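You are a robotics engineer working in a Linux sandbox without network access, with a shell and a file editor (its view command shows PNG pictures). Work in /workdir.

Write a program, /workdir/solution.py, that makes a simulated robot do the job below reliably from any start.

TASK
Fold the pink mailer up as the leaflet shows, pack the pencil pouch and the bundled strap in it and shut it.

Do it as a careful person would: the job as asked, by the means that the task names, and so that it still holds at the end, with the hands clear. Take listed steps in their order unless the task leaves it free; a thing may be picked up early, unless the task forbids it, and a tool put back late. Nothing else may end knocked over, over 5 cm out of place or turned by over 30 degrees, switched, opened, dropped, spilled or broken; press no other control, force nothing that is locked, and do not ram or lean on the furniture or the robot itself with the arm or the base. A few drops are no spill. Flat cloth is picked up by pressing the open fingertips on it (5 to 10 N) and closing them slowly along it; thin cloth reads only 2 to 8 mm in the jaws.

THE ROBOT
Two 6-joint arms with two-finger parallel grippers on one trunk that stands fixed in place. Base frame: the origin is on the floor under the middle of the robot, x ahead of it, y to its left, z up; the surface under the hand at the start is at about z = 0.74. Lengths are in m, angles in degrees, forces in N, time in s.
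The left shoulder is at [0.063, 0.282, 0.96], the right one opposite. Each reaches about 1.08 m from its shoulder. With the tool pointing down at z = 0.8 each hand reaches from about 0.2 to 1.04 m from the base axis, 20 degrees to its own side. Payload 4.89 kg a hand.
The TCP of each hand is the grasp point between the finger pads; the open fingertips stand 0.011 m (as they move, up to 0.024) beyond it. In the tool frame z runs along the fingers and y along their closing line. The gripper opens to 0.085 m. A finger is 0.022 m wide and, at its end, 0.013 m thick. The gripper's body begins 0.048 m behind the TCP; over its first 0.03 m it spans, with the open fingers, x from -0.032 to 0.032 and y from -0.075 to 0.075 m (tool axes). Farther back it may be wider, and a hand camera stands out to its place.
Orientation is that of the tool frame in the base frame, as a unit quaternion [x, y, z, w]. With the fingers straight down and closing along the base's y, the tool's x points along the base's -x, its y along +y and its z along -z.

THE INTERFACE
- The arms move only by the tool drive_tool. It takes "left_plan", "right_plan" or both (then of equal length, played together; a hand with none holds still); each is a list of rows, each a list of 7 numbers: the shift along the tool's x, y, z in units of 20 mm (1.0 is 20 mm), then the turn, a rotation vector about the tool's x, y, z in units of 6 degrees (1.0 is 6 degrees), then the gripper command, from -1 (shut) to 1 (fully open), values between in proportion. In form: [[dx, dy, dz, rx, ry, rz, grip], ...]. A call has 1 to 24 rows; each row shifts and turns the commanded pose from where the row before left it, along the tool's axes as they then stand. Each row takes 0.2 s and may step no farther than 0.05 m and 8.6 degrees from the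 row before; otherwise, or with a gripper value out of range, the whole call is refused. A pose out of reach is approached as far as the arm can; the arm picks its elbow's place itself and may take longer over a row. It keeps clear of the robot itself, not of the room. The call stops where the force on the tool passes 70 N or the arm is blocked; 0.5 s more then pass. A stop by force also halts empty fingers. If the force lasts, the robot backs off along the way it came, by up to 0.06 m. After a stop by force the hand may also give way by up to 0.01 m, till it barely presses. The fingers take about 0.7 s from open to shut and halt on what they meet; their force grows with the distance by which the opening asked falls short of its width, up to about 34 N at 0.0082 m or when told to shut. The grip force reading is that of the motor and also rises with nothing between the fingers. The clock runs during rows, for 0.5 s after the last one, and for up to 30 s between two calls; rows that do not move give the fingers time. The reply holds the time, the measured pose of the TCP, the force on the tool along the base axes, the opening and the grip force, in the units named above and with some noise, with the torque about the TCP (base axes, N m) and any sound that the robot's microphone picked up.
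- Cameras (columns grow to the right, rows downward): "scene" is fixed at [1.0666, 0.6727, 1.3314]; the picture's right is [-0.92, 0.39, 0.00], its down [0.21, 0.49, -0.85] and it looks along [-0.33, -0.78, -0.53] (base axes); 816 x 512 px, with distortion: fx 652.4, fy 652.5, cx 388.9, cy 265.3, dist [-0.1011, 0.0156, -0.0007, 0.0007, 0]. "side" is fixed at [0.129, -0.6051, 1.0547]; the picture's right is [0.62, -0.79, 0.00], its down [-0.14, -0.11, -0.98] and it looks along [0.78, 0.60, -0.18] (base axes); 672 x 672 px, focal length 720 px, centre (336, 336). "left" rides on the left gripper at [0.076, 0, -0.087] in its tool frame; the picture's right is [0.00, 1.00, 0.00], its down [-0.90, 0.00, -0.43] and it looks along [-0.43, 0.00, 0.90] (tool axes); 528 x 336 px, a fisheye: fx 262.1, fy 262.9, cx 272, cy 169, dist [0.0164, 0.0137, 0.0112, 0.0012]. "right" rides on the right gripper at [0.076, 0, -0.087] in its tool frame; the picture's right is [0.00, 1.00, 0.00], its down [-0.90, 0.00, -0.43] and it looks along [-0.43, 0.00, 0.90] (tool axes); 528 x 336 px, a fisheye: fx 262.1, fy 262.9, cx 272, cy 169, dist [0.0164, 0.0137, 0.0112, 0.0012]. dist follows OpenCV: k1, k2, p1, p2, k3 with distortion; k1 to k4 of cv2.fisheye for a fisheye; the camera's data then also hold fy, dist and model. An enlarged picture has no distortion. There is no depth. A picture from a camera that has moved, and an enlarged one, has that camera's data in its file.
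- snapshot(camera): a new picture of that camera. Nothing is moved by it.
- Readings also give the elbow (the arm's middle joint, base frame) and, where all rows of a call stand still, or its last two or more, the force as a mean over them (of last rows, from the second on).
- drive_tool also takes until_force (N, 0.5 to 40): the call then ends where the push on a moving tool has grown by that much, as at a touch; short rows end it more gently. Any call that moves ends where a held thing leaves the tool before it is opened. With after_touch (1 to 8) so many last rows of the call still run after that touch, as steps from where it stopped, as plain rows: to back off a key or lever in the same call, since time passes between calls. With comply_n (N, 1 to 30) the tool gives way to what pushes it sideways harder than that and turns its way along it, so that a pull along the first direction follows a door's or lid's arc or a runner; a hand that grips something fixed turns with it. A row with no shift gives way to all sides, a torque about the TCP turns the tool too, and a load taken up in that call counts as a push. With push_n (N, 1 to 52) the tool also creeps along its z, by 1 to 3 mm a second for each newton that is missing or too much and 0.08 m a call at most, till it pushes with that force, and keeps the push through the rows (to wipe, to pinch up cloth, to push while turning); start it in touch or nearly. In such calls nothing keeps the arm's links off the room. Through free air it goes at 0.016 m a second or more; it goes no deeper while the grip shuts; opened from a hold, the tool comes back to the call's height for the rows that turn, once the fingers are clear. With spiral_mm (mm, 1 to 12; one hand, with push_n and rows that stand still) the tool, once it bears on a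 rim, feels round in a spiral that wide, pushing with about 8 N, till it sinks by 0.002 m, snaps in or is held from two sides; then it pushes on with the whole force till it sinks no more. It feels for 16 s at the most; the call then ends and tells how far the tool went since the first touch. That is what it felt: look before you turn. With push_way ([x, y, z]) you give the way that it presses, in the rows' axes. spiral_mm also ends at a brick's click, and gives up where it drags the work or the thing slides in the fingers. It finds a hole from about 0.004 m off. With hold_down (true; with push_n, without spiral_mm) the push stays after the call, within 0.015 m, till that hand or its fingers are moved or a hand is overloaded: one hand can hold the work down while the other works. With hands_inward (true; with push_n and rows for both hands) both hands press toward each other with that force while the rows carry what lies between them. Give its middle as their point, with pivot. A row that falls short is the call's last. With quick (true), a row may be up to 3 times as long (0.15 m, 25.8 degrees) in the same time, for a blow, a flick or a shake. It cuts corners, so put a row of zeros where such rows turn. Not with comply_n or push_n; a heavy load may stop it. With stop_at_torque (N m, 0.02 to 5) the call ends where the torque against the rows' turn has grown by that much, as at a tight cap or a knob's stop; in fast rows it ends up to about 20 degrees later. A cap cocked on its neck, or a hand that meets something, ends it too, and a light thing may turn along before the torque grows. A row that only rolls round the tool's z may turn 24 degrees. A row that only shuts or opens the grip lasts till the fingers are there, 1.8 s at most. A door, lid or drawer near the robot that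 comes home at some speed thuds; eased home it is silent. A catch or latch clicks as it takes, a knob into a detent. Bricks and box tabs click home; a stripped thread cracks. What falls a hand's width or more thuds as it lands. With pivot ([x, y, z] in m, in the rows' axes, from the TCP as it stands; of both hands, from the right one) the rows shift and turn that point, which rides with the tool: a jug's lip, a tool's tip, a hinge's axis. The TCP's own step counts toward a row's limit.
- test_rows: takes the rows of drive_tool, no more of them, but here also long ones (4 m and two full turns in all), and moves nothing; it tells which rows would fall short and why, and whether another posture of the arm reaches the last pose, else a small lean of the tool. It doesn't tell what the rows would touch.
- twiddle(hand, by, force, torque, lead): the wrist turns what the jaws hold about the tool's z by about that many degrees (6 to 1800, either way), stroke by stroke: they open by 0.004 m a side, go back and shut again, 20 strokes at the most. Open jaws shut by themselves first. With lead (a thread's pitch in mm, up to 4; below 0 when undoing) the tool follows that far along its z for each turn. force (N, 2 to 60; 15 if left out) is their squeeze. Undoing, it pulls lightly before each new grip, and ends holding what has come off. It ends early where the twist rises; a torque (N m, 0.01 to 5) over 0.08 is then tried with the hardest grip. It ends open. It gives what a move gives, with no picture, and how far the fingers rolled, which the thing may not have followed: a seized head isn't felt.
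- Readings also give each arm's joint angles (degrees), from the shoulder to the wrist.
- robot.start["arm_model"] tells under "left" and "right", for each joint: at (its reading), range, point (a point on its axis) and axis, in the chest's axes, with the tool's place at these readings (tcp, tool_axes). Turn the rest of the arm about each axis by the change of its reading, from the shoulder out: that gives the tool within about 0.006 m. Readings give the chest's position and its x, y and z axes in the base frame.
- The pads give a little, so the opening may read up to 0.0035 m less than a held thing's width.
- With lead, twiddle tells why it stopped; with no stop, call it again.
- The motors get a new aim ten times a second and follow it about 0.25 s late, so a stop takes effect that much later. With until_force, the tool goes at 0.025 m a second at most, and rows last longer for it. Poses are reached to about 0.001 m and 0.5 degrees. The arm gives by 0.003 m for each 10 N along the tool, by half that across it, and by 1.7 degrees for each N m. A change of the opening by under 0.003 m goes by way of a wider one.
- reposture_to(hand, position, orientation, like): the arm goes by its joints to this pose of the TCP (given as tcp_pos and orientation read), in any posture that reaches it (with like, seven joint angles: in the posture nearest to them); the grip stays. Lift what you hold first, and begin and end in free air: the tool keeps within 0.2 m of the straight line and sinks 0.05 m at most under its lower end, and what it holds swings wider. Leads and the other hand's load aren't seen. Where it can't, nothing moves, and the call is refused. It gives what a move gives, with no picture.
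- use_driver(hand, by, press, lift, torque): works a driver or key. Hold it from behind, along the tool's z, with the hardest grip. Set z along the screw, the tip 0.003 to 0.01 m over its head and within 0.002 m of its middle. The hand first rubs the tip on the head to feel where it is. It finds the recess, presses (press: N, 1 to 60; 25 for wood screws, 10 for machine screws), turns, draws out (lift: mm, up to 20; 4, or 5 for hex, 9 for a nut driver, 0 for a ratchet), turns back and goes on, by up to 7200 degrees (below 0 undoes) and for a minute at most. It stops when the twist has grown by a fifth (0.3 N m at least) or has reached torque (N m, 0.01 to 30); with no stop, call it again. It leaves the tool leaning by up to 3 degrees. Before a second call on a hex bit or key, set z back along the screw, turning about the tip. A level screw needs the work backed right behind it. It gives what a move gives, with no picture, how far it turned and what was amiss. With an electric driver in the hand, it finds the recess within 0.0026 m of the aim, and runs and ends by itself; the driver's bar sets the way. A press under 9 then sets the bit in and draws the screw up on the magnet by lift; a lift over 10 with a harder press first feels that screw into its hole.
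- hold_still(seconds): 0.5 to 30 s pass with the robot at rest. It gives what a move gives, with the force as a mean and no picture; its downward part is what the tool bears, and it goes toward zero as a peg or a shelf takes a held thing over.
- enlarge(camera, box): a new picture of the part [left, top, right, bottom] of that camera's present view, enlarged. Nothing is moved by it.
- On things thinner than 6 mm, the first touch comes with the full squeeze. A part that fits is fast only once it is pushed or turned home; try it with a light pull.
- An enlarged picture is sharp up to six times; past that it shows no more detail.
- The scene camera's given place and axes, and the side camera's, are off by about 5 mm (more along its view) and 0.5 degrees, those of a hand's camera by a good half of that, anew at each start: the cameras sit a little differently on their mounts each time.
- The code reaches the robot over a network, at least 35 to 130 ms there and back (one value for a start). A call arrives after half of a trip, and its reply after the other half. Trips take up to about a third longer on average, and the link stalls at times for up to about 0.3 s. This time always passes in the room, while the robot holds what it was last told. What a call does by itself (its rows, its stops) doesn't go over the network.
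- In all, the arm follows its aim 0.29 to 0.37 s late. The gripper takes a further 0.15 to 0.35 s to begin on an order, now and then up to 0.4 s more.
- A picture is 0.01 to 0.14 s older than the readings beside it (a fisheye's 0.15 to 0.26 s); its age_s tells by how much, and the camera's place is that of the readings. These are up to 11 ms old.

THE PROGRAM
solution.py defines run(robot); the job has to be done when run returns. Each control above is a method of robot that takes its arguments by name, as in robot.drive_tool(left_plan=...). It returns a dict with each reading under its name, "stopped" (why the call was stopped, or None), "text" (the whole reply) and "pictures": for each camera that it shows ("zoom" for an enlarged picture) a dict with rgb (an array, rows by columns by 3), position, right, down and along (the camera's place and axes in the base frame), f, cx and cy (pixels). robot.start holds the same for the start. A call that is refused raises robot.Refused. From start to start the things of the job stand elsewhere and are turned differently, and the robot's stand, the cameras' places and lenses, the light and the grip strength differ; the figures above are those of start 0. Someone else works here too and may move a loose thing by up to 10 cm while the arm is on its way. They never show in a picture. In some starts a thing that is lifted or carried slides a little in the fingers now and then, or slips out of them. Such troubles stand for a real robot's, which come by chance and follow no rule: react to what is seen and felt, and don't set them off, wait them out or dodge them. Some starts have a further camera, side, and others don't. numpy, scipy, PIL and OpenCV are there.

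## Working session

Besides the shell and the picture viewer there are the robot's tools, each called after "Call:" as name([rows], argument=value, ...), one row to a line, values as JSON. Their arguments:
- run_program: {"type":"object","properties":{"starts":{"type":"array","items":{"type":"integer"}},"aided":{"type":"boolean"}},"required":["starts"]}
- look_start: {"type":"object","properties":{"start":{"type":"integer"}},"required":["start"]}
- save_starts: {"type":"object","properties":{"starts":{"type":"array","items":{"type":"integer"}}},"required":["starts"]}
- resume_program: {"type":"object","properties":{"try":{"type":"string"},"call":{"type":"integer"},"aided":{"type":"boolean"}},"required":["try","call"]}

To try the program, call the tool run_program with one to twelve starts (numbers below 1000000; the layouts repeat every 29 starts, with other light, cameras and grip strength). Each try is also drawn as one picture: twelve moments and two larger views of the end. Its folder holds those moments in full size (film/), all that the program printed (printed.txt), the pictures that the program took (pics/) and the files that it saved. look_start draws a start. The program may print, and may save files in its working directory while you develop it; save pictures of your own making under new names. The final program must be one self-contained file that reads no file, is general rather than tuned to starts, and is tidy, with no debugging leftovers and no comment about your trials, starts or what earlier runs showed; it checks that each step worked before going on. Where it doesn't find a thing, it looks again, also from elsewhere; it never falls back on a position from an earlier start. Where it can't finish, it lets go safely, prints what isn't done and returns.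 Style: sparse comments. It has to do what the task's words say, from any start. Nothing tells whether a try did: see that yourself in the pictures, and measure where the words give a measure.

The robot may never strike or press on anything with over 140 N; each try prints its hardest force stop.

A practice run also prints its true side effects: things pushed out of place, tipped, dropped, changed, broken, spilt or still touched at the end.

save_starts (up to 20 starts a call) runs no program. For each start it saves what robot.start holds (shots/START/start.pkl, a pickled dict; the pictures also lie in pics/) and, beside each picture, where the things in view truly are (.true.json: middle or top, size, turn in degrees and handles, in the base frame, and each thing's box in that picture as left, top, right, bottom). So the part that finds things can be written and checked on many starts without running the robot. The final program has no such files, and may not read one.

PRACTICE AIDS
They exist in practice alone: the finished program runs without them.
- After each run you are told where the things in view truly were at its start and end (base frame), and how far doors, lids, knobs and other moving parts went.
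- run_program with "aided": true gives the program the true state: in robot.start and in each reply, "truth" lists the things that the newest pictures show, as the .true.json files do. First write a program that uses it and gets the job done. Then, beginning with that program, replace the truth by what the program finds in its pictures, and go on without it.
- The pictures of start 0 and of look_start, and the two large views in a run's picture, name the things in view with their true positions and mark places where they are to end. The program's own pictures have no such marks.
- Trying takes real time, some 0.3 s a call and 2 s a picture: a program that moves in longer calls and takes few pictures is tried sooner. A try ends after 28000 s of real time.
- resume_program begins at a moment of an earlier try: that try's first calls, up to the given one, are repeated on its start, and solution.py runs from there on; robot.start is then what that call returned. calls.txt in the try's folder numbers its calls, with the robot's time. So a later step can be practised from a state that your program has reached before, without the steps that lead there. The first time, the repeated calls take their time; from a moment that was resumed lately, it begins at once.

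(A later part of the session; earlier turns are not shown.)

```bash
cd /workdir && sed -n 1,290p src/5_job.py
```

```text
class Job(Hands):
    def __init__(self, robot):
        super().__init__(robot)
        self.items = [Item('pencil pouch', (125, 50, 18), GREY, STRIPE, (125, 12)),
                      Item('bundled strap', (110, 36, 16), BLUE, TAN, (42, 36))]
        self.bench = self.carrier = self.closer = None

    def steps(self):
        """Each step with the creases that are in doubt if it fails."""
        pouch, strap = self.items
        return [('finding the things', self.survey, []),
                ('raising the front wall', self.raise_front, ['front']),
                ('drawing the blank near', self.carry, ['front']),
                ('raising the back wall', self.raise_back, ['back', 'front', 'lid']),
                ('folding the right ears', self.right_ears, ['back', 'front']),
                ('folding the left ears', lambda: self.fold_ears('left'), ['back', 'front']),
                ('folding the right wall', self.first_side, ['right', 'back', 'front']),
                ('folding the left wall', self.second_side, ['left']),
                ('packing the pouch', lambda: self.pack(pouch, CARD), ['lid']),
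                ('packing the strap', lambda: self.pack(strap, CARD + pouch.height), ['lid']),
                ('folding the tuck flap and one wing', self.first_flaps, ['lid', 'tuck']),
                ('folding the other wing', self.second_wing, ['lid', 'tuck']),
                ('shutting the lid', self.shut, ['lid', 'tuck'])]

    def overview(self, x, apart):
        self.travel({hand: self.mailer.frame.into(Pose.of_tip(vec(x, -k * apart, BENCH + 360), tool(-90 * k)))
                     for hand, k in SIDE.items()}, 360)
        return self.look(*SIDE)

    def survey(self):
        """Finds the blank, the bench and the items, and learns from the blank how the cameras sit on the hands."""
        for x, apart in (720, 230), (640, 300), (780, 180):
            pictures = self.overview(x, apart)
            mailer, share = fit(locate(self.mailer, pictures, (680, 0, -80), (230, 330, 100)), pictures, {})
            if share > .3:
                break
        else:
            raise Trouble('the blank is not to be seen')
        x, y, _ = mailer.frame.o
        self.travel({hand: self.mailer.frame.into(Pose.of_tip(vec(x - 50, y / 2 - k * 170, BENCH + 300), tool(180, 0, 10)))
                     for hand, k in SIDE.items()}, 300)
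        pictures += self.look(*SIDE)
        self.mailer, share = fit(mailer, pictures, {}, list(self.mount.values()))
        self.bench = find_bench(pictures, self.mailer)
        if share < .6 or self.bench is None:
            raise Trouble('the blank is not seen clearly')
        for item in self.items:
            item.frame = item.find(pictures[:2], self.bench.out(vec(300, 260, 0)), 380)

    def front_wall(self, angle, out, aside):
        return self.mailer.folded({'front': angle}).point('front', out, aside)

    def worker(self):
        """The hand that lifts the front wall, and where the other holds the base down."""
        for hand in ('right', 'left') if self.mailer.frame.yaw > -95 else ('left', 'right'):
            k = SIDE[hand]
            pin = Pose.of_paddle(vec(-10 * k, 40, CARD), tool(90 + 45 * k, 90 + 45 * k, 33), -UP)
            if self.reaches(OTHER[hand], pin.raised(120), pin) and self.reaches(hand, self.upright_pinch(hand)):
                return hand, pin
        raise Trouble('the blank is out of reach')

    @staticmethod
    def upright_pinch(hand):
        return Pose.of_tip(vec(35 * SIDE[hand], -54, 32), tool(OUTWARD[hand]))

    def raise_front(self):
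        """The inner face of an open finger presses on the wall's edge, lifts it by friction and sweeps it over."""
        hand, pin = self.worker()
        aside, R = 35 * SIDE[hand], tool(OUTWARD[hand], 270, 4)

        def finger(point, gap=FULL):
            return Pose.of_finger(point, R, gap, -BACK)

        def sweep(angle):
            if angle > 90:
                return finger(self.front_wall(angle, 45, aside), 30)
            return finger(self.front_wall(angle, 58.8, aside) - 14 * UP, np.interp(angle, (55, 90), (60, 30)))

        start = finger(vec(aside, -119, -1.5))
        self.travel({hand: start.shifted(-60 * BACK)}, 170)
        self.pin(OTHER[hand], pin, 30, 170)
        self.watch([hand], 'front')
        if np.linalg.norm(self.stands(OTHER[hand]).p - pin.p) > 15:
            raise Trouble('the blank has moved')
        for _ in range(6):
            angle = self.mailer.angle['front']
            newtons, by = (12, 25) if angle < 3 else (10, 40)
            self.go(hand, start.shifted(8 * UP))
            self.go(hand, start, step=3)
            self.push(hand, newtons, BACK)
            arc = [self.front_wall(angle + a, 58.8, 0) - self.front_wall(angle, 58.8, 0) for a in range(5, by + 1, 5)]
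            self.push(hand, newtons, BACK, *map(self.at(hand).shifted, arc), step=3)
            self.expect({'front': angle + by})
            self.watch(SIDE, 'front')
            self.rebase(hand)
            if self.mailer.angle['front'] > 38:
                break
            self.go(hand, self.at(hand).shifted(vec(0, -14, -8)))
            self.expect({'front': max(0, self.mailer.angle['front'] * .6 - 6)})
        self.require('front', 38)
        self.go(hand, *map(sweep, (60, 70, 80, 90, 100, 110, 120, 130, 137, 143, 130, 115, 100, 90)), step=8)
        self.go(hand, self.upright_pinch(hand).jaws(60))
        self.lift(OTHER[hand], 30)
        self.expect({'front': 72})
        self.inspect([OTHER[hand]], 'front')
        self.require('front', 55)
        self.carrier = hand

    def work_place(self):
        """Near the front edge of the bench, clear of the items and as squarely before the robot as can be."""
        def merit(frame):
            spots = [frame.into(item.frame.out(item.length / 2 * k * ACROSS))
                     for item in self.items if item.frame for k in (-1, 0, 1)]
            return min([np.linalg.norm(rim - spot, axis=1).min() for spot in spots] + [65]) - .2 * abs(frame.o[1])

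        rim, yaw = self.mailer.rim()[0], np.clip(self.bench.yaw, -106, -74)
        depth = 80 + 75 * abs(np.sin(np.radians(yaw - self.bench.yaw)))
        return max((Frame(*self.bench.out(vec(x, depth, 0))[:2], yaw) for x in range(220, 291, 10)), key=merit)

    def grasp_front(self, hand):
        pinch = self.upright_pinch(hand)
        if np.linalg.norm(self.stands(hand).tip() - pinch.tip()) > 15:
            self.approach(hand, pinch.jaws(60), 60, 150)
        self.go(hand, pinch.jaws(30))
        self.pinch(hand, pinch, CARD)
        self.expect({'front': 90})

    def carry(self):
        hand, goal = self.carrier, self.work_place()
        self.grasp_front(hand)
        grasp = self.at(hand)
        tilted = grasp.turned(vec(0, 270, 0), ACROSS, -14)
        self.go(hand, tilted, step=10, swing=4)
        self.mailer = Mailer(goal, self.mailer.angle)
        self.stand_by(OTHER[hand], height=200)
        self.go(hand, tilted, step=15, swing=3)
        self.go(hand, grasp, step=10)
        self.inspect([OTHER[hand]], 'front')
        if self.mailer.frame.apart(goal) > 30:
            raise Trouble('the blank has not come along')

    def raise_back(self):
        """One hand tips the blank, the other gets under the lid and swings it over with the back wall."""
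        holder, hand = self.carrier, OTHER[self.carrier]
        k = SIDE[holder]

        def swing(angle):
            bent = self.mailer.folded({'back': angle, 'lid': 0})
            point = bent.point('back', 187, -60 * k, -10) - 14 * UP * np.cos(np.radians(min(angle, 90)))
            return Pose.of_tip(point, from_side(hand, 52))

        def press(angle, out=50, aside=-20):
            bent = self.mailer.folded({'back': angle})
            return Pose.of_paddle(bent.point('back', out, aside * k), tool(OUTWARD[holder], 90, 20), -BACK)

        if not 1 < self.gap(holder) < 7:
            self.grasp_front(holder)
        grasp, under = self.at(holder), Pose.of_tip(vec(-60 * k, 238, 12), from_side(hand, 52))
        self.go(holder, grasp.turned(vec(215 * k, 50, 0), vec(-145, 215 * k, 0), 16), step=10, swing=4)
        self.feel(holder, CARD)
        beside = under.shifted(-42 * k * ACROSS)
        self.travel({hand: beside}, 170, beside, under)
        self.go(holder, grasp, step=10, swing=4)
        self.release(holder, 60, 60)
        self.pin(holder, Pose.of_paddle(vec(45 * k, -20, CARD), tool(270, OUTWARD[holder], 20), -UP), 25, 100)
        self.expect({'front': 70, 'back': 6, 'lid': 4})
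        self.watch(SIDE)
        self.go(hand, *map(swing, (15, 25, 35, 45, 55, 65, 75, 85, 75, 65, 55, 45, 40)), step=25)
        self.lift(holder, 90)
        self.pin(holder, Pose.of_paddle(vec(143 * k, -12, CARD), tool(OUTWARD[holder], OUTWARD[holder], 27), -UP), 25, 100)
        self.expect({'back': 41, 'lid': 2})
        self.watch(SIDE, 'back')
        self.go(hand, *map(swing, range(45, 136, 10)), step=25)
        self.go(hand, press(133, 180, -50), press(133), step=15)
        self.go(hand, *map(press, (150, 158, 166, 174, 180)), step=4, slack=35)
        self.go(hand, press(140), *(Pose.of_tip(vec(x * k, y, z), tool(OUTWARD[holder], 90, lean))
                                    for x, y, z, lean in ((-20, 65, 50, 12), (-20, 150, 60, 0), (-170, 140, 130, 0))))
        self.lift(holder, 100)
        self.expect({'front': 70, 'back': 80, 'left back ear': -12, 'right back ear': -12})
        self.inspect(SIDE, 'back', 'front', 'lid')
        self.require('back', 68)

    def hold_front(self, hand):
        pinch = Pose.of_tip(vec(30 * SIDE[hand], -54, 32), from_side(hand, 30)).turned(vec(0, -54, CARD / 2), ACROSS, 3)
        self.approach(hand, pinch.jaws(60), 50, 130)
        self.pinch(hand, pinch, CARD)
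        self.expect({'front': 87})
        self.inspect([OTHER[hand]], 'back')

    def fold_ears(self, hand):
        k, R = SIDE[hand], from_side(hand, 50)
        self.hold_front(OTHER[hand])
        for wall, j, out, aside in ('back', 1, 31, vec(-5 * k, 48, 0)), ('front', -1, 27, vec(0, -28, 0)):
            ear = '%s %s ear' % (hand, wall)

            def sweep(angle):
                return self.mailer.pushing(ear, angle, out, 77 * j, R)

            clear = sweep(95).shifted(45 * k * ACROSS)
            self.approach(hand, sweep(0).shifted(aside), 70, 120)
            self.go(hand, *map(sweep, (*range(0, 136, 15), 148)), step=10)
            stuck = self.resisted(hand, 9)
            self.go(hand, sweep(120), sweep(95), clear, clear.back(50))
            if stuck:
                raise Trouble('the %s sticks' % ear)
            self.expect({ear: 75})
        ears = hand + ' back ear', hand + ' front ear'
        self.inspect([hand], 'back', *ears)
        for ear in ears:
            self.require(ear, 45)

    def right_ears(self):
        self.fold_ears('right')
        self.release('left', 60, 60)
        self.expect({'front': 80})
        self.inspect(SIDE, 'front', 'back')

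    def nudge_back(self, hand):
        """A push on the lid's wing brings the back wall upright again."""
        def push(angle):
            return self.mailer.folded({'back': angle}).pushing(hand + ' wing', 0, 38, 165.6, from_side(hand, 60))

        behind = push(self.mailer.angle['back'] - 9)
        self.approach(hand, behind, 60, 150)
        self.go(hand, push(80), push(91), push(80), push(74), step=5)
        self.go(hand, push(74).back(60))
        self.expect({'back': 83})
        self.inspect([hand], 'back')

    def clasp_ears(self, hand):
        """Takes both ears of one side by their tips and presses them down, which holds both walls upright."""
        k, holder, back = SIDE[hand], OTHER[hand], min(84, self.mailer.angle['back'])
        self.go(holder, self.at(holder).turned(vec(0, -54, CARD / 2), ACROSS, 86 - back), swing=2)
        pinch = Pose.of_tip(vec(87.5 * k, 6.5, 20), from_front(25))
        self.approach(hand, pinch.shifted(7 * k * ACROSS).jaws(50), 70, 120)
        self.go(hand, pinch, step=2)
        self.pinch(hand, pinch, CARD)
        self.release(holder, 50, 60)
        depth = self.stands(hand).p[2] - (88 - back) / 1.1
        for _ in range(14):
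            left = self.stands(hand).p[2] - depth
            if left < .7:
                break
            self.go(hand, self.at(hand).shifted(-UP * np.clip(left, 1, 3)), step=3)
        self.go(hand, self.at(hand).shifted(.35 * self.force(hand) @ self.mailer.frame.R))
        self.expect({'front': 87, 'back': 87, hand + ' front ear': 90, hand + ' back ear': 90})
        self.inspect([holder], 'back')
        self.require('back', 78)

    def raise_side(self, hand, pivot, tip):
        """The other hand tips the mailer; the shut fingers get under the side flap and lay it over the ears."""
        k, holder = SIDE[hand], OTHER[hand]

        def paddle(x, z, slope, lean, spin):
            normal = vec(-k * np.sin(np.radians(slope)), 0, np.cos(np.radians(slope)))
            R = tool(OUTWARD[holder] + k * spin, OUTWARD[hand], lean)
            return Pose.of_paddle(vec(k * x, -2, z) - normal * CARD / 2, R, normal)

        def rising(angle, lean, spin=0):
            out = np.interp(angle, (45, 92), (68, 90))
            return paddle(90.7 + out * np.cos(np.radians(angle)), 1.5 + out * np.sin(np.radians(angle)), angle, lean, spin)

        def laying(angle, lean):
            return paddle(90.7 - 44 * np.sin(np.radians(angle)), 60.6 + 44 * np.cos(np.radians(angle)), 90 + angle, lean, 90)

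        grasp, beside = self.at(holder), rising(19, 55).shifted(66 * k * ACROSS)
        self.go(holder, grasp.turned(-k * pivot * ACROSS, BACK, -k * tip), step=5)
        self.travel({hand: beside}, 90, beside, rising(19, 55))
        self.both({holder: [grasp], hand: [rising(28, 55)]}, step=6)
        self.go(hand, rising(36, 55), rising(45, 55), step=4)
        self.go(hand, rising(55, 52), rising(65, 46, 20), rising(75, 40, 45), rising(85, 34, 70), rising(92, 30, 90), step=12)
        self.go(hand, laying(20, 28), laying(40, 20), laying(56, 12), laying(70, 4), step=8)

    def roll_side(self, hand):
        """The jaws open over the wall, close on it and, with the palm on its top, bring the tabs into their slots."""
        k = SIDE[hand]

        def inner_finger(x, z, lean, gap):
            return Pose.of_finger(vec(k * x, -2, z), tool(270, OUTWARD[hand], lean), gap, -k * ACROSS)

        def astride(x, z, gap, lean=42, y=26):
            return Pose.of_tip(vec(k * x, y, z), from_front(lean), gap)

        self.go(hand, *(inner_finger(56, 76, 4, gap) for gap in range(0, 67, 6)))
        self.go(hand, *(inner_finger(*at) for at in ((55, 74, 12, 66), (54, 72, 22, 66), (53, 68, 22, 56), (51, 62, 20, 47))),
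                step=6)
        self.go(hand, *(inner_finger(*at) for at in ((48, 49, 12, 47), (49, 38, 5, 45), (51, 26, 0, 43), (54, 15, 0, 39),
                                                     (63, 15, 0, 30), (70, 16, 0, 23), (76, 18, 0, 17))), step=10)
```

```bash
cd /workdir && sed -n '291,$p' src/5_job.py
```

```text
        if self.gap(hand) > 30:
            raise Trouble('the %s wall does not roll in' % hand)
        self.expect({hand + ' outer': 90, hand + ' top': 80, hand + ' inner': 95,
                     hand + ' front ear': 90, hand + ' back ear': 90})
        self.go(hand, astride(85, 24, 17, 20, 10), astride(86, 26, 17))
        self.heard = ''
        for z in 11, 7, 3, 7, 16, 7:
            self.go(hand, astride(86, z, 17), step=4)
            self.go(hand, astride(87.5, z, 6))
            self.go(hand, astride(87.5, z, 13))
            if 'click' in self.heard:
                break
        self.push(hand, 32 if 'click' in self.heard else 45, -UP, *[self.at(hand)] * 8)
        self.rebase(hand)
        self.go(hand, astride(87.5, 24, 13))
        self.grip(hand, 40)
        self.lift(hand, 80)
        self.expect(dict(zip(creases(hand), LATCHED)))

    def check_side(self, hand):
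        self.inspect(SIDE, hand, 'back', 'lid')
        self.require(hand + ' outer', 80)
        self.expect(dict(zip(creases(hand), LATCHED)))

    def first_side(self):
        if not 1 < self.gap('right') < 7:
            self.hold_front('right')
        self.nudge_back('left')
        self.clasp_ears('left')
        self.raise_side('right', 215, 8)
        self.roll_side('right')
        self.release('left', 50, 60)
        self.expect({'left front ear': 73, 'left back ear': 71})
        self.check_side('right')

    def second_side(self):
        self.hold_front('right')
        self.raise_side('left', 92, 12)
        self.roll_side('left')
        self.release('right', 50, 60)
        self.check_side('left')

    def sight(self, item):
        """Finds the item on the bench, looking from several places if need be."""
        for x, apart in (720, 230), (800, 180), (620, 300):
            item.frame = item.find(self.overview(x, apart), self.bench.out(vec(320, 260, 0)), 420)
            if item.frame:
                return self.stand_by(*SIDE)
        raise Trouble('the %s is not to be seen' % item.name)

    def passage(self, item, hand, azimuth, lean):
        """The grasp across the item with the camera that way, and the way round the lid to the front of the mailer."""
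        k, middle = SIDE[hand], self.mailer.frame.into(item.frame.o)
        middle[2] = 4 + 11 * np.sin(np.radians(lean))
        grasp, R = Pose.of_tip(middle, tool(azimuth, azimuth, lean), item.width), tool(OUTWARD[hand], OUTWARD[hand], lean)
        behind, beside = (Pose.of_tip(vec(200 * k, y, 45), R, item.width) for y in (np.clip(middle[1], -25, 215), -25))
        frame = self.mailer.frame
        turning = [frame.into(pose) for pose in self.across(hand, frame.out(grasp.raised(45)), frame.out(behind))]
        return [grasp, grasp.raised(45), *turning, beside, beside.raised(85)]

    def plan(self, item):
        """The hand, camera azimuth and lean with which the item can be taken, or None."""
        frame = self.mailer.frame
        hand = 'left' if frame.into(item.frame.o)[0] < 0 else 'right'
        ends = sorted((item.frame.yaw + by for by in (0, 180)), key=lambda end: heading(end) @ self.bench.R[:, 1])
        for lean in 0, 12, 22:
            for end in ends[:1 if lean else 2]:
                try:
                    path = self.passage(item, hand, end - frame.yaw, lean)
                except Trouble:
                    continue
                if self.reaches(hand, path[0].back(90), *path) and self.clearance(path[0].back(90), *path) > 8:
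                    return hand, end - frame.yaw, lean
        return None

    def draw_near(self, item):
        """The shut fingers press on the item and slide it toward a free spot beside the lid."""
        middle = self.mailer.frame.into(item.frame.o) * (1, 1, 0)
        hand = 'left' if middle[0] < 0 else 'right'
        way = vec(205 * SIDE[hand], 170, 0) - middle
        way *= min(1, 110 / np.linalg.norm(way))
        azimuth = 270 + 25 * SIDE[hand]
        press = Pose.of_paddle(middle + item.height * UP, tool(azimuth, azimuth, 28), -UP)
        if self.clearance(press.raised(120), press, press.shifted(way)) < 5:
            press = Pose.of_tip(middle + item.height * UP, tool(OUTWARD[hand]))
        self.fetch(hand, press.raised(100))
        self.pin(hand, press, 8, 100)
        self.push(hand, 8, -UP, self.at(hand).shifted(way), step=6)
        self.lift(hand, 100)
        self.spot(item, hand)

    def fetch(self, hand, pose):
        """Goes to a pose behind the mailer, round the lid."""
        if self.stands(hand).tip()[1] < 100 < pose.tip()[1]:
            self.travel({hand: Pose.of_tip(vec(240 * SIDE[hand], 150, 130), tool(OUTWARD[hand]))}, 130)
        self.travel({hand: pose}, pose.tip()[2])

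    def spot(self, item, hand):
        """Looks at the item from close by. Tells whether it is still where it was."""
        before, item.frame = item.frame, item.find(self.look(hand), item.frame.o, 130)
        if item.frame is None:
            self.sight(item)
            return False
        return np.linalg.norm((item.frame.o - before.o)[:2]) < 8 and abs(item.frame.R[:, 0] @ before.R[:, 1]) < .12

    def pick(self, item):
        if item.frame is None:
            self.sight(item)
        for _ in range(8):
            plan = self.plan(item)
            if plan is None:
                self.draw_near(item)
                continue
            hand, azimuth, lean = plan
            self.fetch(hand, self.passage(item, *plan)[0].jaws(FULL).back(90))
            if self.spot(item, hand):
                break
        else:
            raise Trouble('the %s cannot be taken' % item.name)
        azimuth += (item.frame.yaw - self.mailer.frame.yaw - azimuth + 90) % 180 - 90
        grasp, *path = self.passage(item, hand, azimuth, lean)
        around = grasp.jaws(item.width + 24)
        self.go(hand, around.back(60), around.back(28))
        if self.go(hand, around, step=5, until_force=8):
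            raise Trouble('a finger has met the %s' % item.name)
        self.pinch(hand, grasp.jaws(item.width - 12), item.width)
        item.frame = None
        self.go(hand, *(pose.jaws(item.width - 12) for pose in path), step=20, swing=6)
        self.feel(hand, item.width)
        self.look(hand)
        return hand, lean

    def pack(self, item, floor):
        hand, lean = self.pick(item)
        angle = np.radians(lean)
        low = 70 - 43 * np.cos(angle) + 13 * np.sin(angle)
        y = min(0, self.mailer.point('lid', 35, 0, CARD / 2)[1] - 66)
        R = turn(ACROSS, 8) @ tool(OUTWARD[hand], OUTWARD[hand], lean)
        over, near, inside = (Pose.of_tip(vec(0, *at), R, item.width).jaws(item.width - 12)
                              for at in ((y - 8, 85), (y, low + 12), (y, low)))
        self.go(hand, over, step=20)
        self.feel(hand, item.width)
        self.go(hand, near, step=12)
        self.go(hand, inside, step=3, until_force=4)
        self.grip(hand, item.width + 7)
        self.go(hand, self.at(hand).shifted(vec(0, -10, 70)), over.shifted(vec(0, -10, 30)).jaws(FULL))
        pictures = self.look(hand)
        self.go(hand, self.at(hand).shifted(200 * SIDE[hand] * ACROSS))
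        self.inspect(SIDE)
        lying = item.find(pictures, self.mailer.frame.o, 50, BENCH + floor, PINK)
        if lying is None:
            raise Trouble('the %s is not in the mailer' % item.name)

    def slope(self):
        """How far the lid has come from flat open."""
        return self.mailer.angle['back'] + self.mailer.angle['lid']

    def lid(self, slope=None):
        """The mailer with its lid at that slope, and the turn from an upright lid to that."""
        slope = self.slope() if slope is None else slope
        return self.mailer.folded({'lid': slope - self.mailer.angle['back']}), turn(ACROSS, slope - 90)

    def fold_tuck(self, hand):
        k, (mailer, tilt) = SIDE[hand], self.lid()

        def sweep(angle):
            return mailer.pushing('tuck', angle, 42, 10 * k, tilt @ from_side(hand, 20))

        behind = sweep(0).shifted(20 * tilt @ BACK)
        self.travel({hand: behind}, 250, behind)
        self.go(hand, *map(sweep, (*range(0, 106, 15), 117)), step=10)
        self.go(hand, sweep(100), sweep(80), sweep(62), sweep(62).back(50))
        self.expect({'tuck': 60})

    def fold_wing(self, hand):
        k, (mailer, tilt) = SIDE[hand], self.lid()

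        def sweep(angle):
            R = tilt @ turn(UP, -k * np.interp(angle, (90, 150), (0, 30))) @ from_side(hand, 60)
            return mailer.pushing(hand + ' wing', angle, 38, 165.6, R)

        self.approach(hand, sweep(0).shifted(20 * tilt @ BACK), 60, 200)
        self.go(hand, *map(sweep, (*range(0, 151, 15), 160, 170, 174)), step=10)
        self.go(hand, sweep(140), sweep(120), sweep(100), sweep(80), sweep(80).back(60))
        self.expect({hand + ' wing': 90})

    def first_flaps(self):
        holder = self.nearer_hand()
        hand, (mailer, tilt) = OTHER[holder], self.lid()
        pinch = Pose.of_tip(mailer.point('lid', 65, 60 * SIDE[holder], 0), tilt @ from_side(holder, 60))
        self.approach(holder, pinch.jaws(60), 110, 150)
        self.pinch(holder, pinch, CARD)
        self.inspect([hand])
        self.fold_tuck(hand)
        self.fold_wing(hand)
        self.release(holder, 60, 110)
        self.inspect(SIDE, 'back', 'tuck', hand + ' wing')
        self.require('tuck', 45)
        self.require(hand + ' wing', 75)
        self.closer = holder

    def nearer_hand(self):
        return 'left' if self.mailer.frame.o[1] > -45 else 'right'

    def second_wing(self):
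        hand, holder = self.closer, OTHER[self.closer]
        pinch = Pose.of_tip(vec(87.4 * SIDE[holder], -8, 43), from_front(42))
        self.approach(holder, pinch.jaws(28), 70, 120)
        self.pinch(holder, pinch, 10)
        self.go(holder, pinch.turned(pinch.tip() * (1, 1, 0), BACK, 1.5 * SIDE[holder]))
        self.stand_by(hand)
        self.fold_wing(hand)
        self.go(holder, pinch)
        self.release(holder, 28, 90)
        self.inspect(SIDE, hand + ' wing', 'lid', 'back')
        self.require(hand + ' wing', 75)

    def shut(self):
        """The jaws take the ridge of lid and tuck flap between them and steer the flap in behind the front wall."""
        hand, holder, gap = self.closer, OTHER[self.closer], 32
        aside = 22 * SIDE[hand]

        def on_lid(slope, out, lean):
            return Pose.of_finger(self.lid(slope)[0].point('lid', out, aside), tool(OUTWARD[hand], 270, lean), gap, BACK)

        def astride(slope, tuck):
            mailer, lean = self.lid(slope)[0].folded({'tuck': tuck}), np.interp(slope, (92, 158), (0, 26))
            lid, flap = ([mailer.point(name, out, aside) for out in (0, 1)] for name in ('lid', 'tuck'))
            span = flap[0] - lid[0] + gap * turn(ACROSS, lean) @ BACK
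            return on_lid(slope, np.linalg.solve(np.c_[lid[1] - lid[0], flap[0] - flap[1]][1:], span[1:])[0], lean)

        def steer(*stations, step=8):
            self.go(hand, *(astride(*at) for at in stations), step=step)
            if self.gap(hand) > gap + 6 or self.resisted(hand, 12):
                raise Trouble('a flap catches on a wall')

        outward = tool(OUTWARD[holder], OUTWARD[holder], 25)
        self.pin(holder, Pose.of_tip(vec(86 * SIDE[holder], 0, 64), outward, x=-11), 20, 120)
        catch = astride(self.slope(), 108)
        self.approach(hand, catch.back(45).shifted(5 * BACK), 30, 240)
        self.go(hand, catch.back(8).shifted(3 * BACK), catch, step=5)
        steer((100, 110), (110, 111), (122, 112))
        steer((132, 113), (142, 113))
        steer((150, 113), (158, 108), (163, 100), step=5)
        self.go(hand, on_lid(168, 76, 5), on_lid(178, 76, -10), on_lid(183, 76, -10), step=5, swing=5)
        self.lift(hand, 90)
        self.lift(holder, 80)
        self.expect({'back': 89, 'lid': 90, 'tuck': 90, 'left wing': 90, 'right wing': 90})
        self.stand_by(holder)
        self.press_home(hand)

    def press_home(self, hand):
        """The shut fingers press on the lid and draw it forward, which sets the tuck flap hard against the front wall."""
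        self.pin(hand, Pose.of_tip(vec(0, -22, 59), tool(OUTWARD[hand])), 12, 110)
        self.push(hand, 14, -UP, self.at(hand).shifted(-8 * BACK), step=2)
        self.rebase(hand)
        self.go(hand, self.at(hand).shifted(14 * UP), step=3)
        self.lift(hand, 70)
        self.inspect(SIDE, 'lid')
        self.require('lid', 176 - self.mailer.angle['back'])

    def attempt(self, step, unsure):
        for tries_left in 2, 1, 0:
            try:
                return step()
            except Trouble:
                self.let_go()
                if not tries_left:
                    raise
                if self.bench:
                    self.stand_by(*SIDE, height=250)
                    self.inspect(SIDE, *unsure)


def run(robot):
    job = Job(robot)
    steps = job.steps()
    for done, (_, step, unsure) in enumerate(steps):
        try:
            job.attempt(step, unsure)
        except (Trouble, robot.Refused) as trouble:
            job.let_go()
            print('Stopped, as %s. Not done: %s.' % (trouble, ', '.join(name for name, *_ in steps[done:])))
            return
    print('The mailer is folded, packed and shut.')
```

```bash
cd /workdir && cat src/1_geometry.py src/2_motion.py
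```

```text
"""Folds the pink mailer, packs the pouch and the strap and shuts the lid.

Lengths are in mm, angles in degrees. The mailer's frame lies under the middle of its base:
X to the right as seen from the robot, Y toward the lid, Z up.
"""
import cv2
import numpy as np
from scipy import ndimage, spatial
from scipy.spatial.transform import Rotation

SIDE = {'left': -1, 'right': 1}
OTHER = {'left': 'right', 'right': 'left'}
OUTWARD = {'left': 180, 'right': 0}
ACROSS, BACK, UP = np.eye(3)
BENCH = 740.0
FULL = 85.0
PAD = 6.5
CARD = 3.0


class Trouble(Exception):
    pass


def vec(*v):
    return np.array(v, float)


def unit(v):
    return v / np.linalg.norm(v, axis=-1, keepdims=True)


def turn(axis, degrees):
    return cv2.Rodrigues(unit(np.asarray(axis, float)) * np.radians(degrees))[0]


def heading(degrees):
    return vec(np.cos(np.radians(degrees)), np.sin(np.radians(degrees)), 0)


def grid(*axes):
    return np.stack(np.meshgrid(*axes, indexing='ij'), -1).reshape(-1, len(axes)).astype(float)


def tool(camera_to, lean_to=0, lean=0):
    """Fingers down, the hand camera toward one azimuth, the hand leaning toward another."""
    return turn(heading(lean_to + 90), lean) @ turn(UP, camera_to - 180) @ np.diag([-1., 1, -1])


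def from_side(hand, lean):
    """The hand leans to its own side, camera on top."""
    return tool(OUTWARD[hand] + 180, OUTWARD[hand], lean)


def from_front(lean):
    return tool(270, 270, lean)


def tip_reach(gap):
    """How far the fingertips stand beyond the TCP."""
    return np.sqrt(57 ** 2 - (gap / 2 - 6.2) ** 2) - 33


class Pose:
    """TCP place, tool axes and jaw opening."""

    def __init__(self, p, R, gap):
        self.p, self.R, self.gap = np.asarray(p, float), R, gap

    @classmethod
    def of_tip(cls, point, R, gap=0, x=0, y=0):
        return cls(point - R @ vec(x, y, tip_reach(gap)), R, gap)

    @classmethod
    def of_paddle(cls, point, R, toward):
        """The shut fingers, with the edge of their tip that leads that way at the point."""
        lead = np.clip(8 * R.T @ toward, -1, 1)
        return cls.of_tip(point, R, 0, 11 * lead[0], PAD * lead[1])

    @classmethod
    def of_finger(cls, point, R, gap, toward):
        """The open finger on that side, with the inner edge of its tip at the point."""
        return cls.of_tip(point, R, gap, 0, gap / 2 * np.sign(R[:, 1] @ toward))

    def tip(self):
        return self.p + self.R[:, 2] * tip_reach(self.gap)

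    def shifted(self, by):
        return Pose(self.p + by, self.R, self.gap)

    def back(self, by):
        return self.shifted(-by * self.R[:, 2])

    def raised(self, height):
        return self.shifted(UP * max(0, height - self.tip()[2]))

    def turned(self, point, axis, degrees):
        Q = turn(axis, degrees)
        return Pose(point + Q @ (self.p - point), Q @ self.R, self.gap)

    def jaws(self, gap):
        return Pose(self.p, self.R, gap)

    def loaded(self, force, torque):
        """The aim at which the yielding arm stands here under this load."""
        give = self.R @ (vec(.15, .15, .3) * (self.R.T @ force))
        twist = Rotation.from_rotvec(-np.radians(1.7) * np.asarray(torque)).as_matrix()
        return Pose(self.p - give, twist @ self.R, self.gap)


class Frame:
    """An upright frame in the base frame."""

    def __init__(self, x, y, yaw, z=BENCH):
        self.o, self.yaw, self.R = vec(x, y, z), yaw, turn(UP, yaw)

    def out(self, thing):
        if isinstance(thing, Pose):
            return Pose(self.out(thing.p), self.R @ thing.R, thing.gap)
        return self.o + thing @ self.R.T

    def into(self, thing):
        if isinstance(thing, Pose):
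            return Pose(self.into(thing.p), self.R.T @ thing.R, thing.gap)
        return (thing - self.o) @ self.R

    def apart(self, other):
        """How far a point 100 mm from the origin may lie from its place in the other frame."""
        return np.linalg.norm((self.o - other.o)[:2]) + 100 * np.linalg.norm(self.R[:, 0] - other.R[:, 0])


def placed(points, places, z):
    """The points in the base frame for each of the places (x, y, yaw)."""
    spin = np.exp(1j * np.radians(places[:, 2:]))
    flat = (points[:, 0] + 1j * points[:, 1]) * spin + places[:, :1] + 1j * places[:, 1:2]
    return np.stack([flat.real, flat.imag, np.broadcast_to(z + points[:, 2], flat.shape)], -1)


class Panel:
    """A panel of the flat blank. It extends one way from its crease, which lies so far that way from the origin."""

    def __init__(self, parent, way, crease, corners):
        self.parent, self.way = parent, way
        self.pivot, self.axis = crease * way + UP * CARD / 2, np.cross(way, UP)
        corners = np.array([(x, y, CARD / 2) for x, y in corners])
        following = np.roll(corners, -1, 0)
        sense = np.sign(np.cross(corners, following)[:, 2].sum())
        rim, along = [], []
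        for a, b in zip(corners, following):
            n = int(np.linalg.norm(b - a) / 6) + 1
            rim += [a + (b - a) * (i + .5) / n for i in range(n)]
            along += [sense * unit(b - a)] * n
        self.rim, self.along = np.array(rim), np.array(along)
        self.outward = np.cross(self.along, UP)


def blank():
    def both(*half):
        return list(half) + [(-x, y) for x, y in reversed(half)]

    def flip(corners, kx, ky=1):
        return [(kx * x, ky * y) for x, y in corners]

    panels = {
        'base': Panel(None, BACK, 0, both((90.8, -54), (90.8, 54))),
        'front': Panel('base', -BACK, 54, both((4, -103), (9, -107), (10.5, -112.8), (87.5, -112.8), (87.5, -54))),
        'back': Panel('base', BACK, 54, both((87.5, 54), (87.5, 113.6))),
        'lid': Panel('back', BACK, 113.6, both((79.3, 113.6), (79.3, 217.6))),
        'tuck': Panel('lid', BACK, 217.6, both((74.9, 217.6), (74.9, 250), (71.3, 259.5), (63.8, 266.4), (54.5, 269.8)))}
    ear = [(87.5, 56), (132, 56), (136.8, 61), (136.8, 94.5), (112, 109), (87.5, 111)]
    wing = [(79.3, 115.5), (94, 119), (108, 129.3), (122.6, 147.5), (128.9, 160), (128.9, 192.8), (79.3, 210.7)]
    inner = [(156.7, 51.3), (212.7, 48), (212.7, 38), (215.2, 37), (215.2, 20), (212.7, 19)]
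    for hand, k in SIDE.items():
        for name, parent, crease, corners in (
                ('front ear', 'front', 87.5, flip(ear, 1, -1)),
                ('back ear', 'back', 87.5, ear),
                ('wing', 'lid', 79.3, wing),
                ('outer', 'base', 90.8, [(90.8, -55), (149.8, -55), (149.8, 55), (90.8, 55)]),
                ('top', hand + ' outer', 149.8, [(149.8, -51.3), (156.7, -51.3), (156.7, 51.3), (149.8, 51.3)]),
                ('inner', hand + ' top', 156.7, inner + flip(inner, 1, -1)[::-1])):
            panels[hand + ' ' + name] = Panel(parent, k * ACROSS, crease, flip(corners, k))
    return panels


PANELS = blank()
OWNER = np.concatenate([[name] * len(panel.rim) for name, panel in PANELS.items()])
LATCHED = 90, 90, 90
SIDE_SHAPES = [LATCHED, *grid((0, 15, 30, 45), [0, 40], [0]), *grid((45, 60, 75), [40], [70])]


def creases(name):
    """A hand's name stands for the three creases of the side flap on its side."""
    return [name + ' outer', name + ' top', name + ' inner'] if name in SIDE else [name]


class Mailer:
    """Where the mailer stands and how far each crease is folded."""

    def __init__(self, frame, angles=None):
        self.frame, self.angle = frame, dict(angles or dict.fromkeys(PANELS, 0.))

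    def folded(self, angles):
        return Mailer(self.frame, {**self.angle, **angles})

    def motion(self, name):
        """The turn and shift that take a panel from the flat blank to where it is."""
        panel = PANELS[name]
        if panel.parent is None:
            return np.eye(3), np.zeros(3)
        R, shift = self.motion(panel.parent)
        Q = turn(panel.axis, self.angle[name])
        return R @ Q, shift + R @ (panel.pivot - Q @ panel.pivot)

    def point(self, name, out, aside, above=-CARD / 2):
        """A point so far out from a panel's crease, by default on the outer face; aside is its X or Y when flat."""
        panel = PANELS[name]
        R, shift = self.motion(name)
        return shift + R @ (panel.pivot + out * panel.way + aside * np.abs(panel.axis) + above * UP)

    def pushing(self, name, angle, out, aside, R):
        """The shut fingers on the outer face of a panel that is folded so far."""
        bent = self.folded({name: angle})
        return Pose.of_paddle(bent.point(name, out, aside), R, bent.motion(name)[0] @ UP)

    def rim(self):
        """Points round every panel, with the directions along the rim and away from the panel."""
        parts = []
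        for name, panel in PANELS.items():
            R, shift = self.motion(name)
            parts.append(np.stack([panel.rim @ R.T + shift, panel.along @ R.T, panel.outward @ R.T]))
        return np.concatenate(parts, 1)


class Linkage:
    """Kinematics of one arm, from the model that the robot gives."""
    JOINTS = [0, 1, 3, 4, 5, 6]

    def __init__(self, start, hand):
        model = start['arm_model'][hand]
        chest, axes = 1000 * vec(*start['chest position']), np.array(start['chest axes'])
        self.home = np.array(model['at'])[self.JOINTS]
        self.low, self.high = np.array(model['range'])[self.JOINTS].T
        self.points = chest + 1000 * np.array(model['point'])[self.JOINTS] @ axes
        self.axes = unit(np.array(model['axis'])[self.JOINTS] @ axes)
        self.tcp = chest + 1000 * np.array(model['tcp']) @ axes
        self.tool = Rotation.from_matrix((np.array(model['tool_axes']) @ axes).T).as_matrix()

    def forward(self, q):
        """TCP, tool axes, and each joint's point and axis."""
        spins = Rotation.from_rotvec(self.axes * np.radians(q - self.home)[:, None]).as_matrix()
        R, shift, points, axes = np.eye(3), np.zeros(3), [], []
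        for point, axis, spin in zip(self.points, self.axes, spins):
            points.append(R @ point + shift)
            axes.append(R @ axis)
            R = R @ spin
            shift = points[-1] - R @ point
        return R @ self.tcp + shift, R @ self.tool, np.array(points), np.array(axes)

    def follow(self, q, pose):
        """The joint angles after going straight to the pose, limits aside; None if out of reach."""
        for _ in range(60):
            p, R, points, axes = self.forward(q)
            miss = np.r_[pose.p - p, 200 * spin_of(pose.R @ R.T)]
            size = np.linalg.norm(miss)
            if size < .5:
                return q
            J = np.vstack([np.cross(axes, p - points).T, 200 * axes.T])
            change = np.degrees(J.T @ np.linalg.solve(J @ J.T + 25 * np.eye(6), miss * min(1, 70 / size)))
            q = q + change * min(1, 20 / np.abs(change).max())
        return None

    def posture(self, pose):
        """Joint angles for the pose with the elbow up and the wrist as at the start."""
        swing = Rotation.align_vectors([pose.R[:, 2]], [self.tool[:, 2]])[0].as_matrix()
        q = self.follow(self.home, Pose(pose.p, swing @ self.tool, 0))
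        q = q if q is None else self.follow(q, pose)
        if q is not None:
            q[5] = (q[5] + 180) % 360 - 180
        return q

    def reaches(self, *poses):
        """Whether the arm can go through the poses in one posture."""
        q = self.posture(poses[0])
        for pose in poses:
            q = q if q is None else self.follow(q, pose)
            if q is None or np.any(q < self.low + 3) or np.any(q > self.high - 3) or q[2] < 14:
                return False
        return True


def spin_of(R):
    return Rotation.from_matrix(R).as_rotvec()


class Arms:
    """Moves the hands through poses in the base frame and keeps track of their aims."""

    def __init__(self, robot):
        self.robot, self.reply, self.heard, self.aim = robot, robot.start, '', {}
        self.linkage = {hand: Linkage(robot.start, hand) for hand in SIDE}
        for hand in SIDE:
            self.rebase(hand, self.gap(hand))

    def gap(self, hand):
        return min(FULL, 1000 * self.reply[hand + '_opening'])

    def force(self, hand):
        return vec(*self.reply.get(hand + '_mean force', self.reply[hand + '_wrist_force']))

    def pose(self, hand):
        R = Rotation.from_quat(self.reply[hand + '_orientation']).as_matrix()
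        return Pose(1000 * vec(*self.reply[hand + '_tcp_pos']), R, self.gap(hand))

    def rebase(self, hand, gap=None):
        """Takes the aim anew from the readings."""
        now = self.pose(hand).jaws(self.aim[hand].gap if gap is None else gap)
        if np.linalg.norm(self.force(hand)) > 2:
            now = now.loaded(self.force(hand), self.reply[hand + '_torque'])
        self.aim[hand] = now

    def across(self, hand, start, goal):
        """Poses from start to goal: the fingertips go straight, the wrist turns within its limits."""
        arm = self.linkage[hand]
        a, b = arm.posture(start), arm.posture(goal)
        if a is None or not arm.reaches(goal):
            raise Trouble('the %s hand cannot reach its place' % hand)
        n = int(np.abs(b - a)[3:].max() / 30) + 1
        return [Pose.of_tip(start.tip() + t * (goal.tip() - start.tip()), arm.forward(a + t * (b - a))[1], goal.gap)
                for t in np.arange(1, n) / n] + [goal]

    def rows(self, paths, step, swing):
        at = {hand: self.aim[hand] for hand in paths}
        rows = {hand: [] for hand in paths}
        for goals in zip(*paths.values()):
            legs = {hand: (goal.p - at[hand].p, spin_of(at[hand].R.T @ goal.R), goal) for hand, goal in zip(paths, goals)}
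            n = max(max(np.linalg.norm(shift) / step, np.degrees(np.linalg.norm(spin)) / swing)
                    for shift, spin, _ in legs.values())
            n = max(1, int(np.ceil(n)))
            for hand, (shift, spin, goal) in legs.items():
                R = at[hand].R
                for gap in np.linspace(at[hand].gap, goal.gap, n + 1)[1:]:
                    grip = np.clip(2 * gap / FULL - 1, -1, 1)
                    rows[hand].append([float(v) for v in (*(R.T @ shift / n / 20), *(np.degrees(spin) / n / 6), grip)])
                    R = R @ Rotation.from_rotvec(spin / n).as_matrix()
                at[hand] = goal
        return rows

    def move(self, paths, step=40, swing=8, **options):
        """Returns why the move was stopped, or None."""
        rows = self.rows(paths, step, swing)
        if not options:
            rows = {hand: plan + [[0.] * 6 + plan[-1][6:]] for hand, plan in rows.items()}
        for first in range(0, len(next(iter(rows.values()))), 24):
            plans = {hand + '_plan': plan[first:first + 24] for hand, plan in rows.items()}
            self.reply = self.robot.drive_tool(**plans, **options)
            self.heard += str(self.reply.get('heard', ''))
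            if self.reply['stopped']:
                for hand in paths:
                    self.rebase(hand, (plans[hand + '_plan'][-1][6] + 1) * FULL / 2)
                return self.reply['stopped']
        for hand, path in paths.items():
            free = not options and np.linalg.norm(self.force(hand)) < 2.5
            self.aim[hand] = self.pose(hand).jaws(path[-1].gap) if free else path[-1]
        return None

    def wait(self, seconds=.5):
        self.reply = self.robot.hold_still(seconds=seconds)
```

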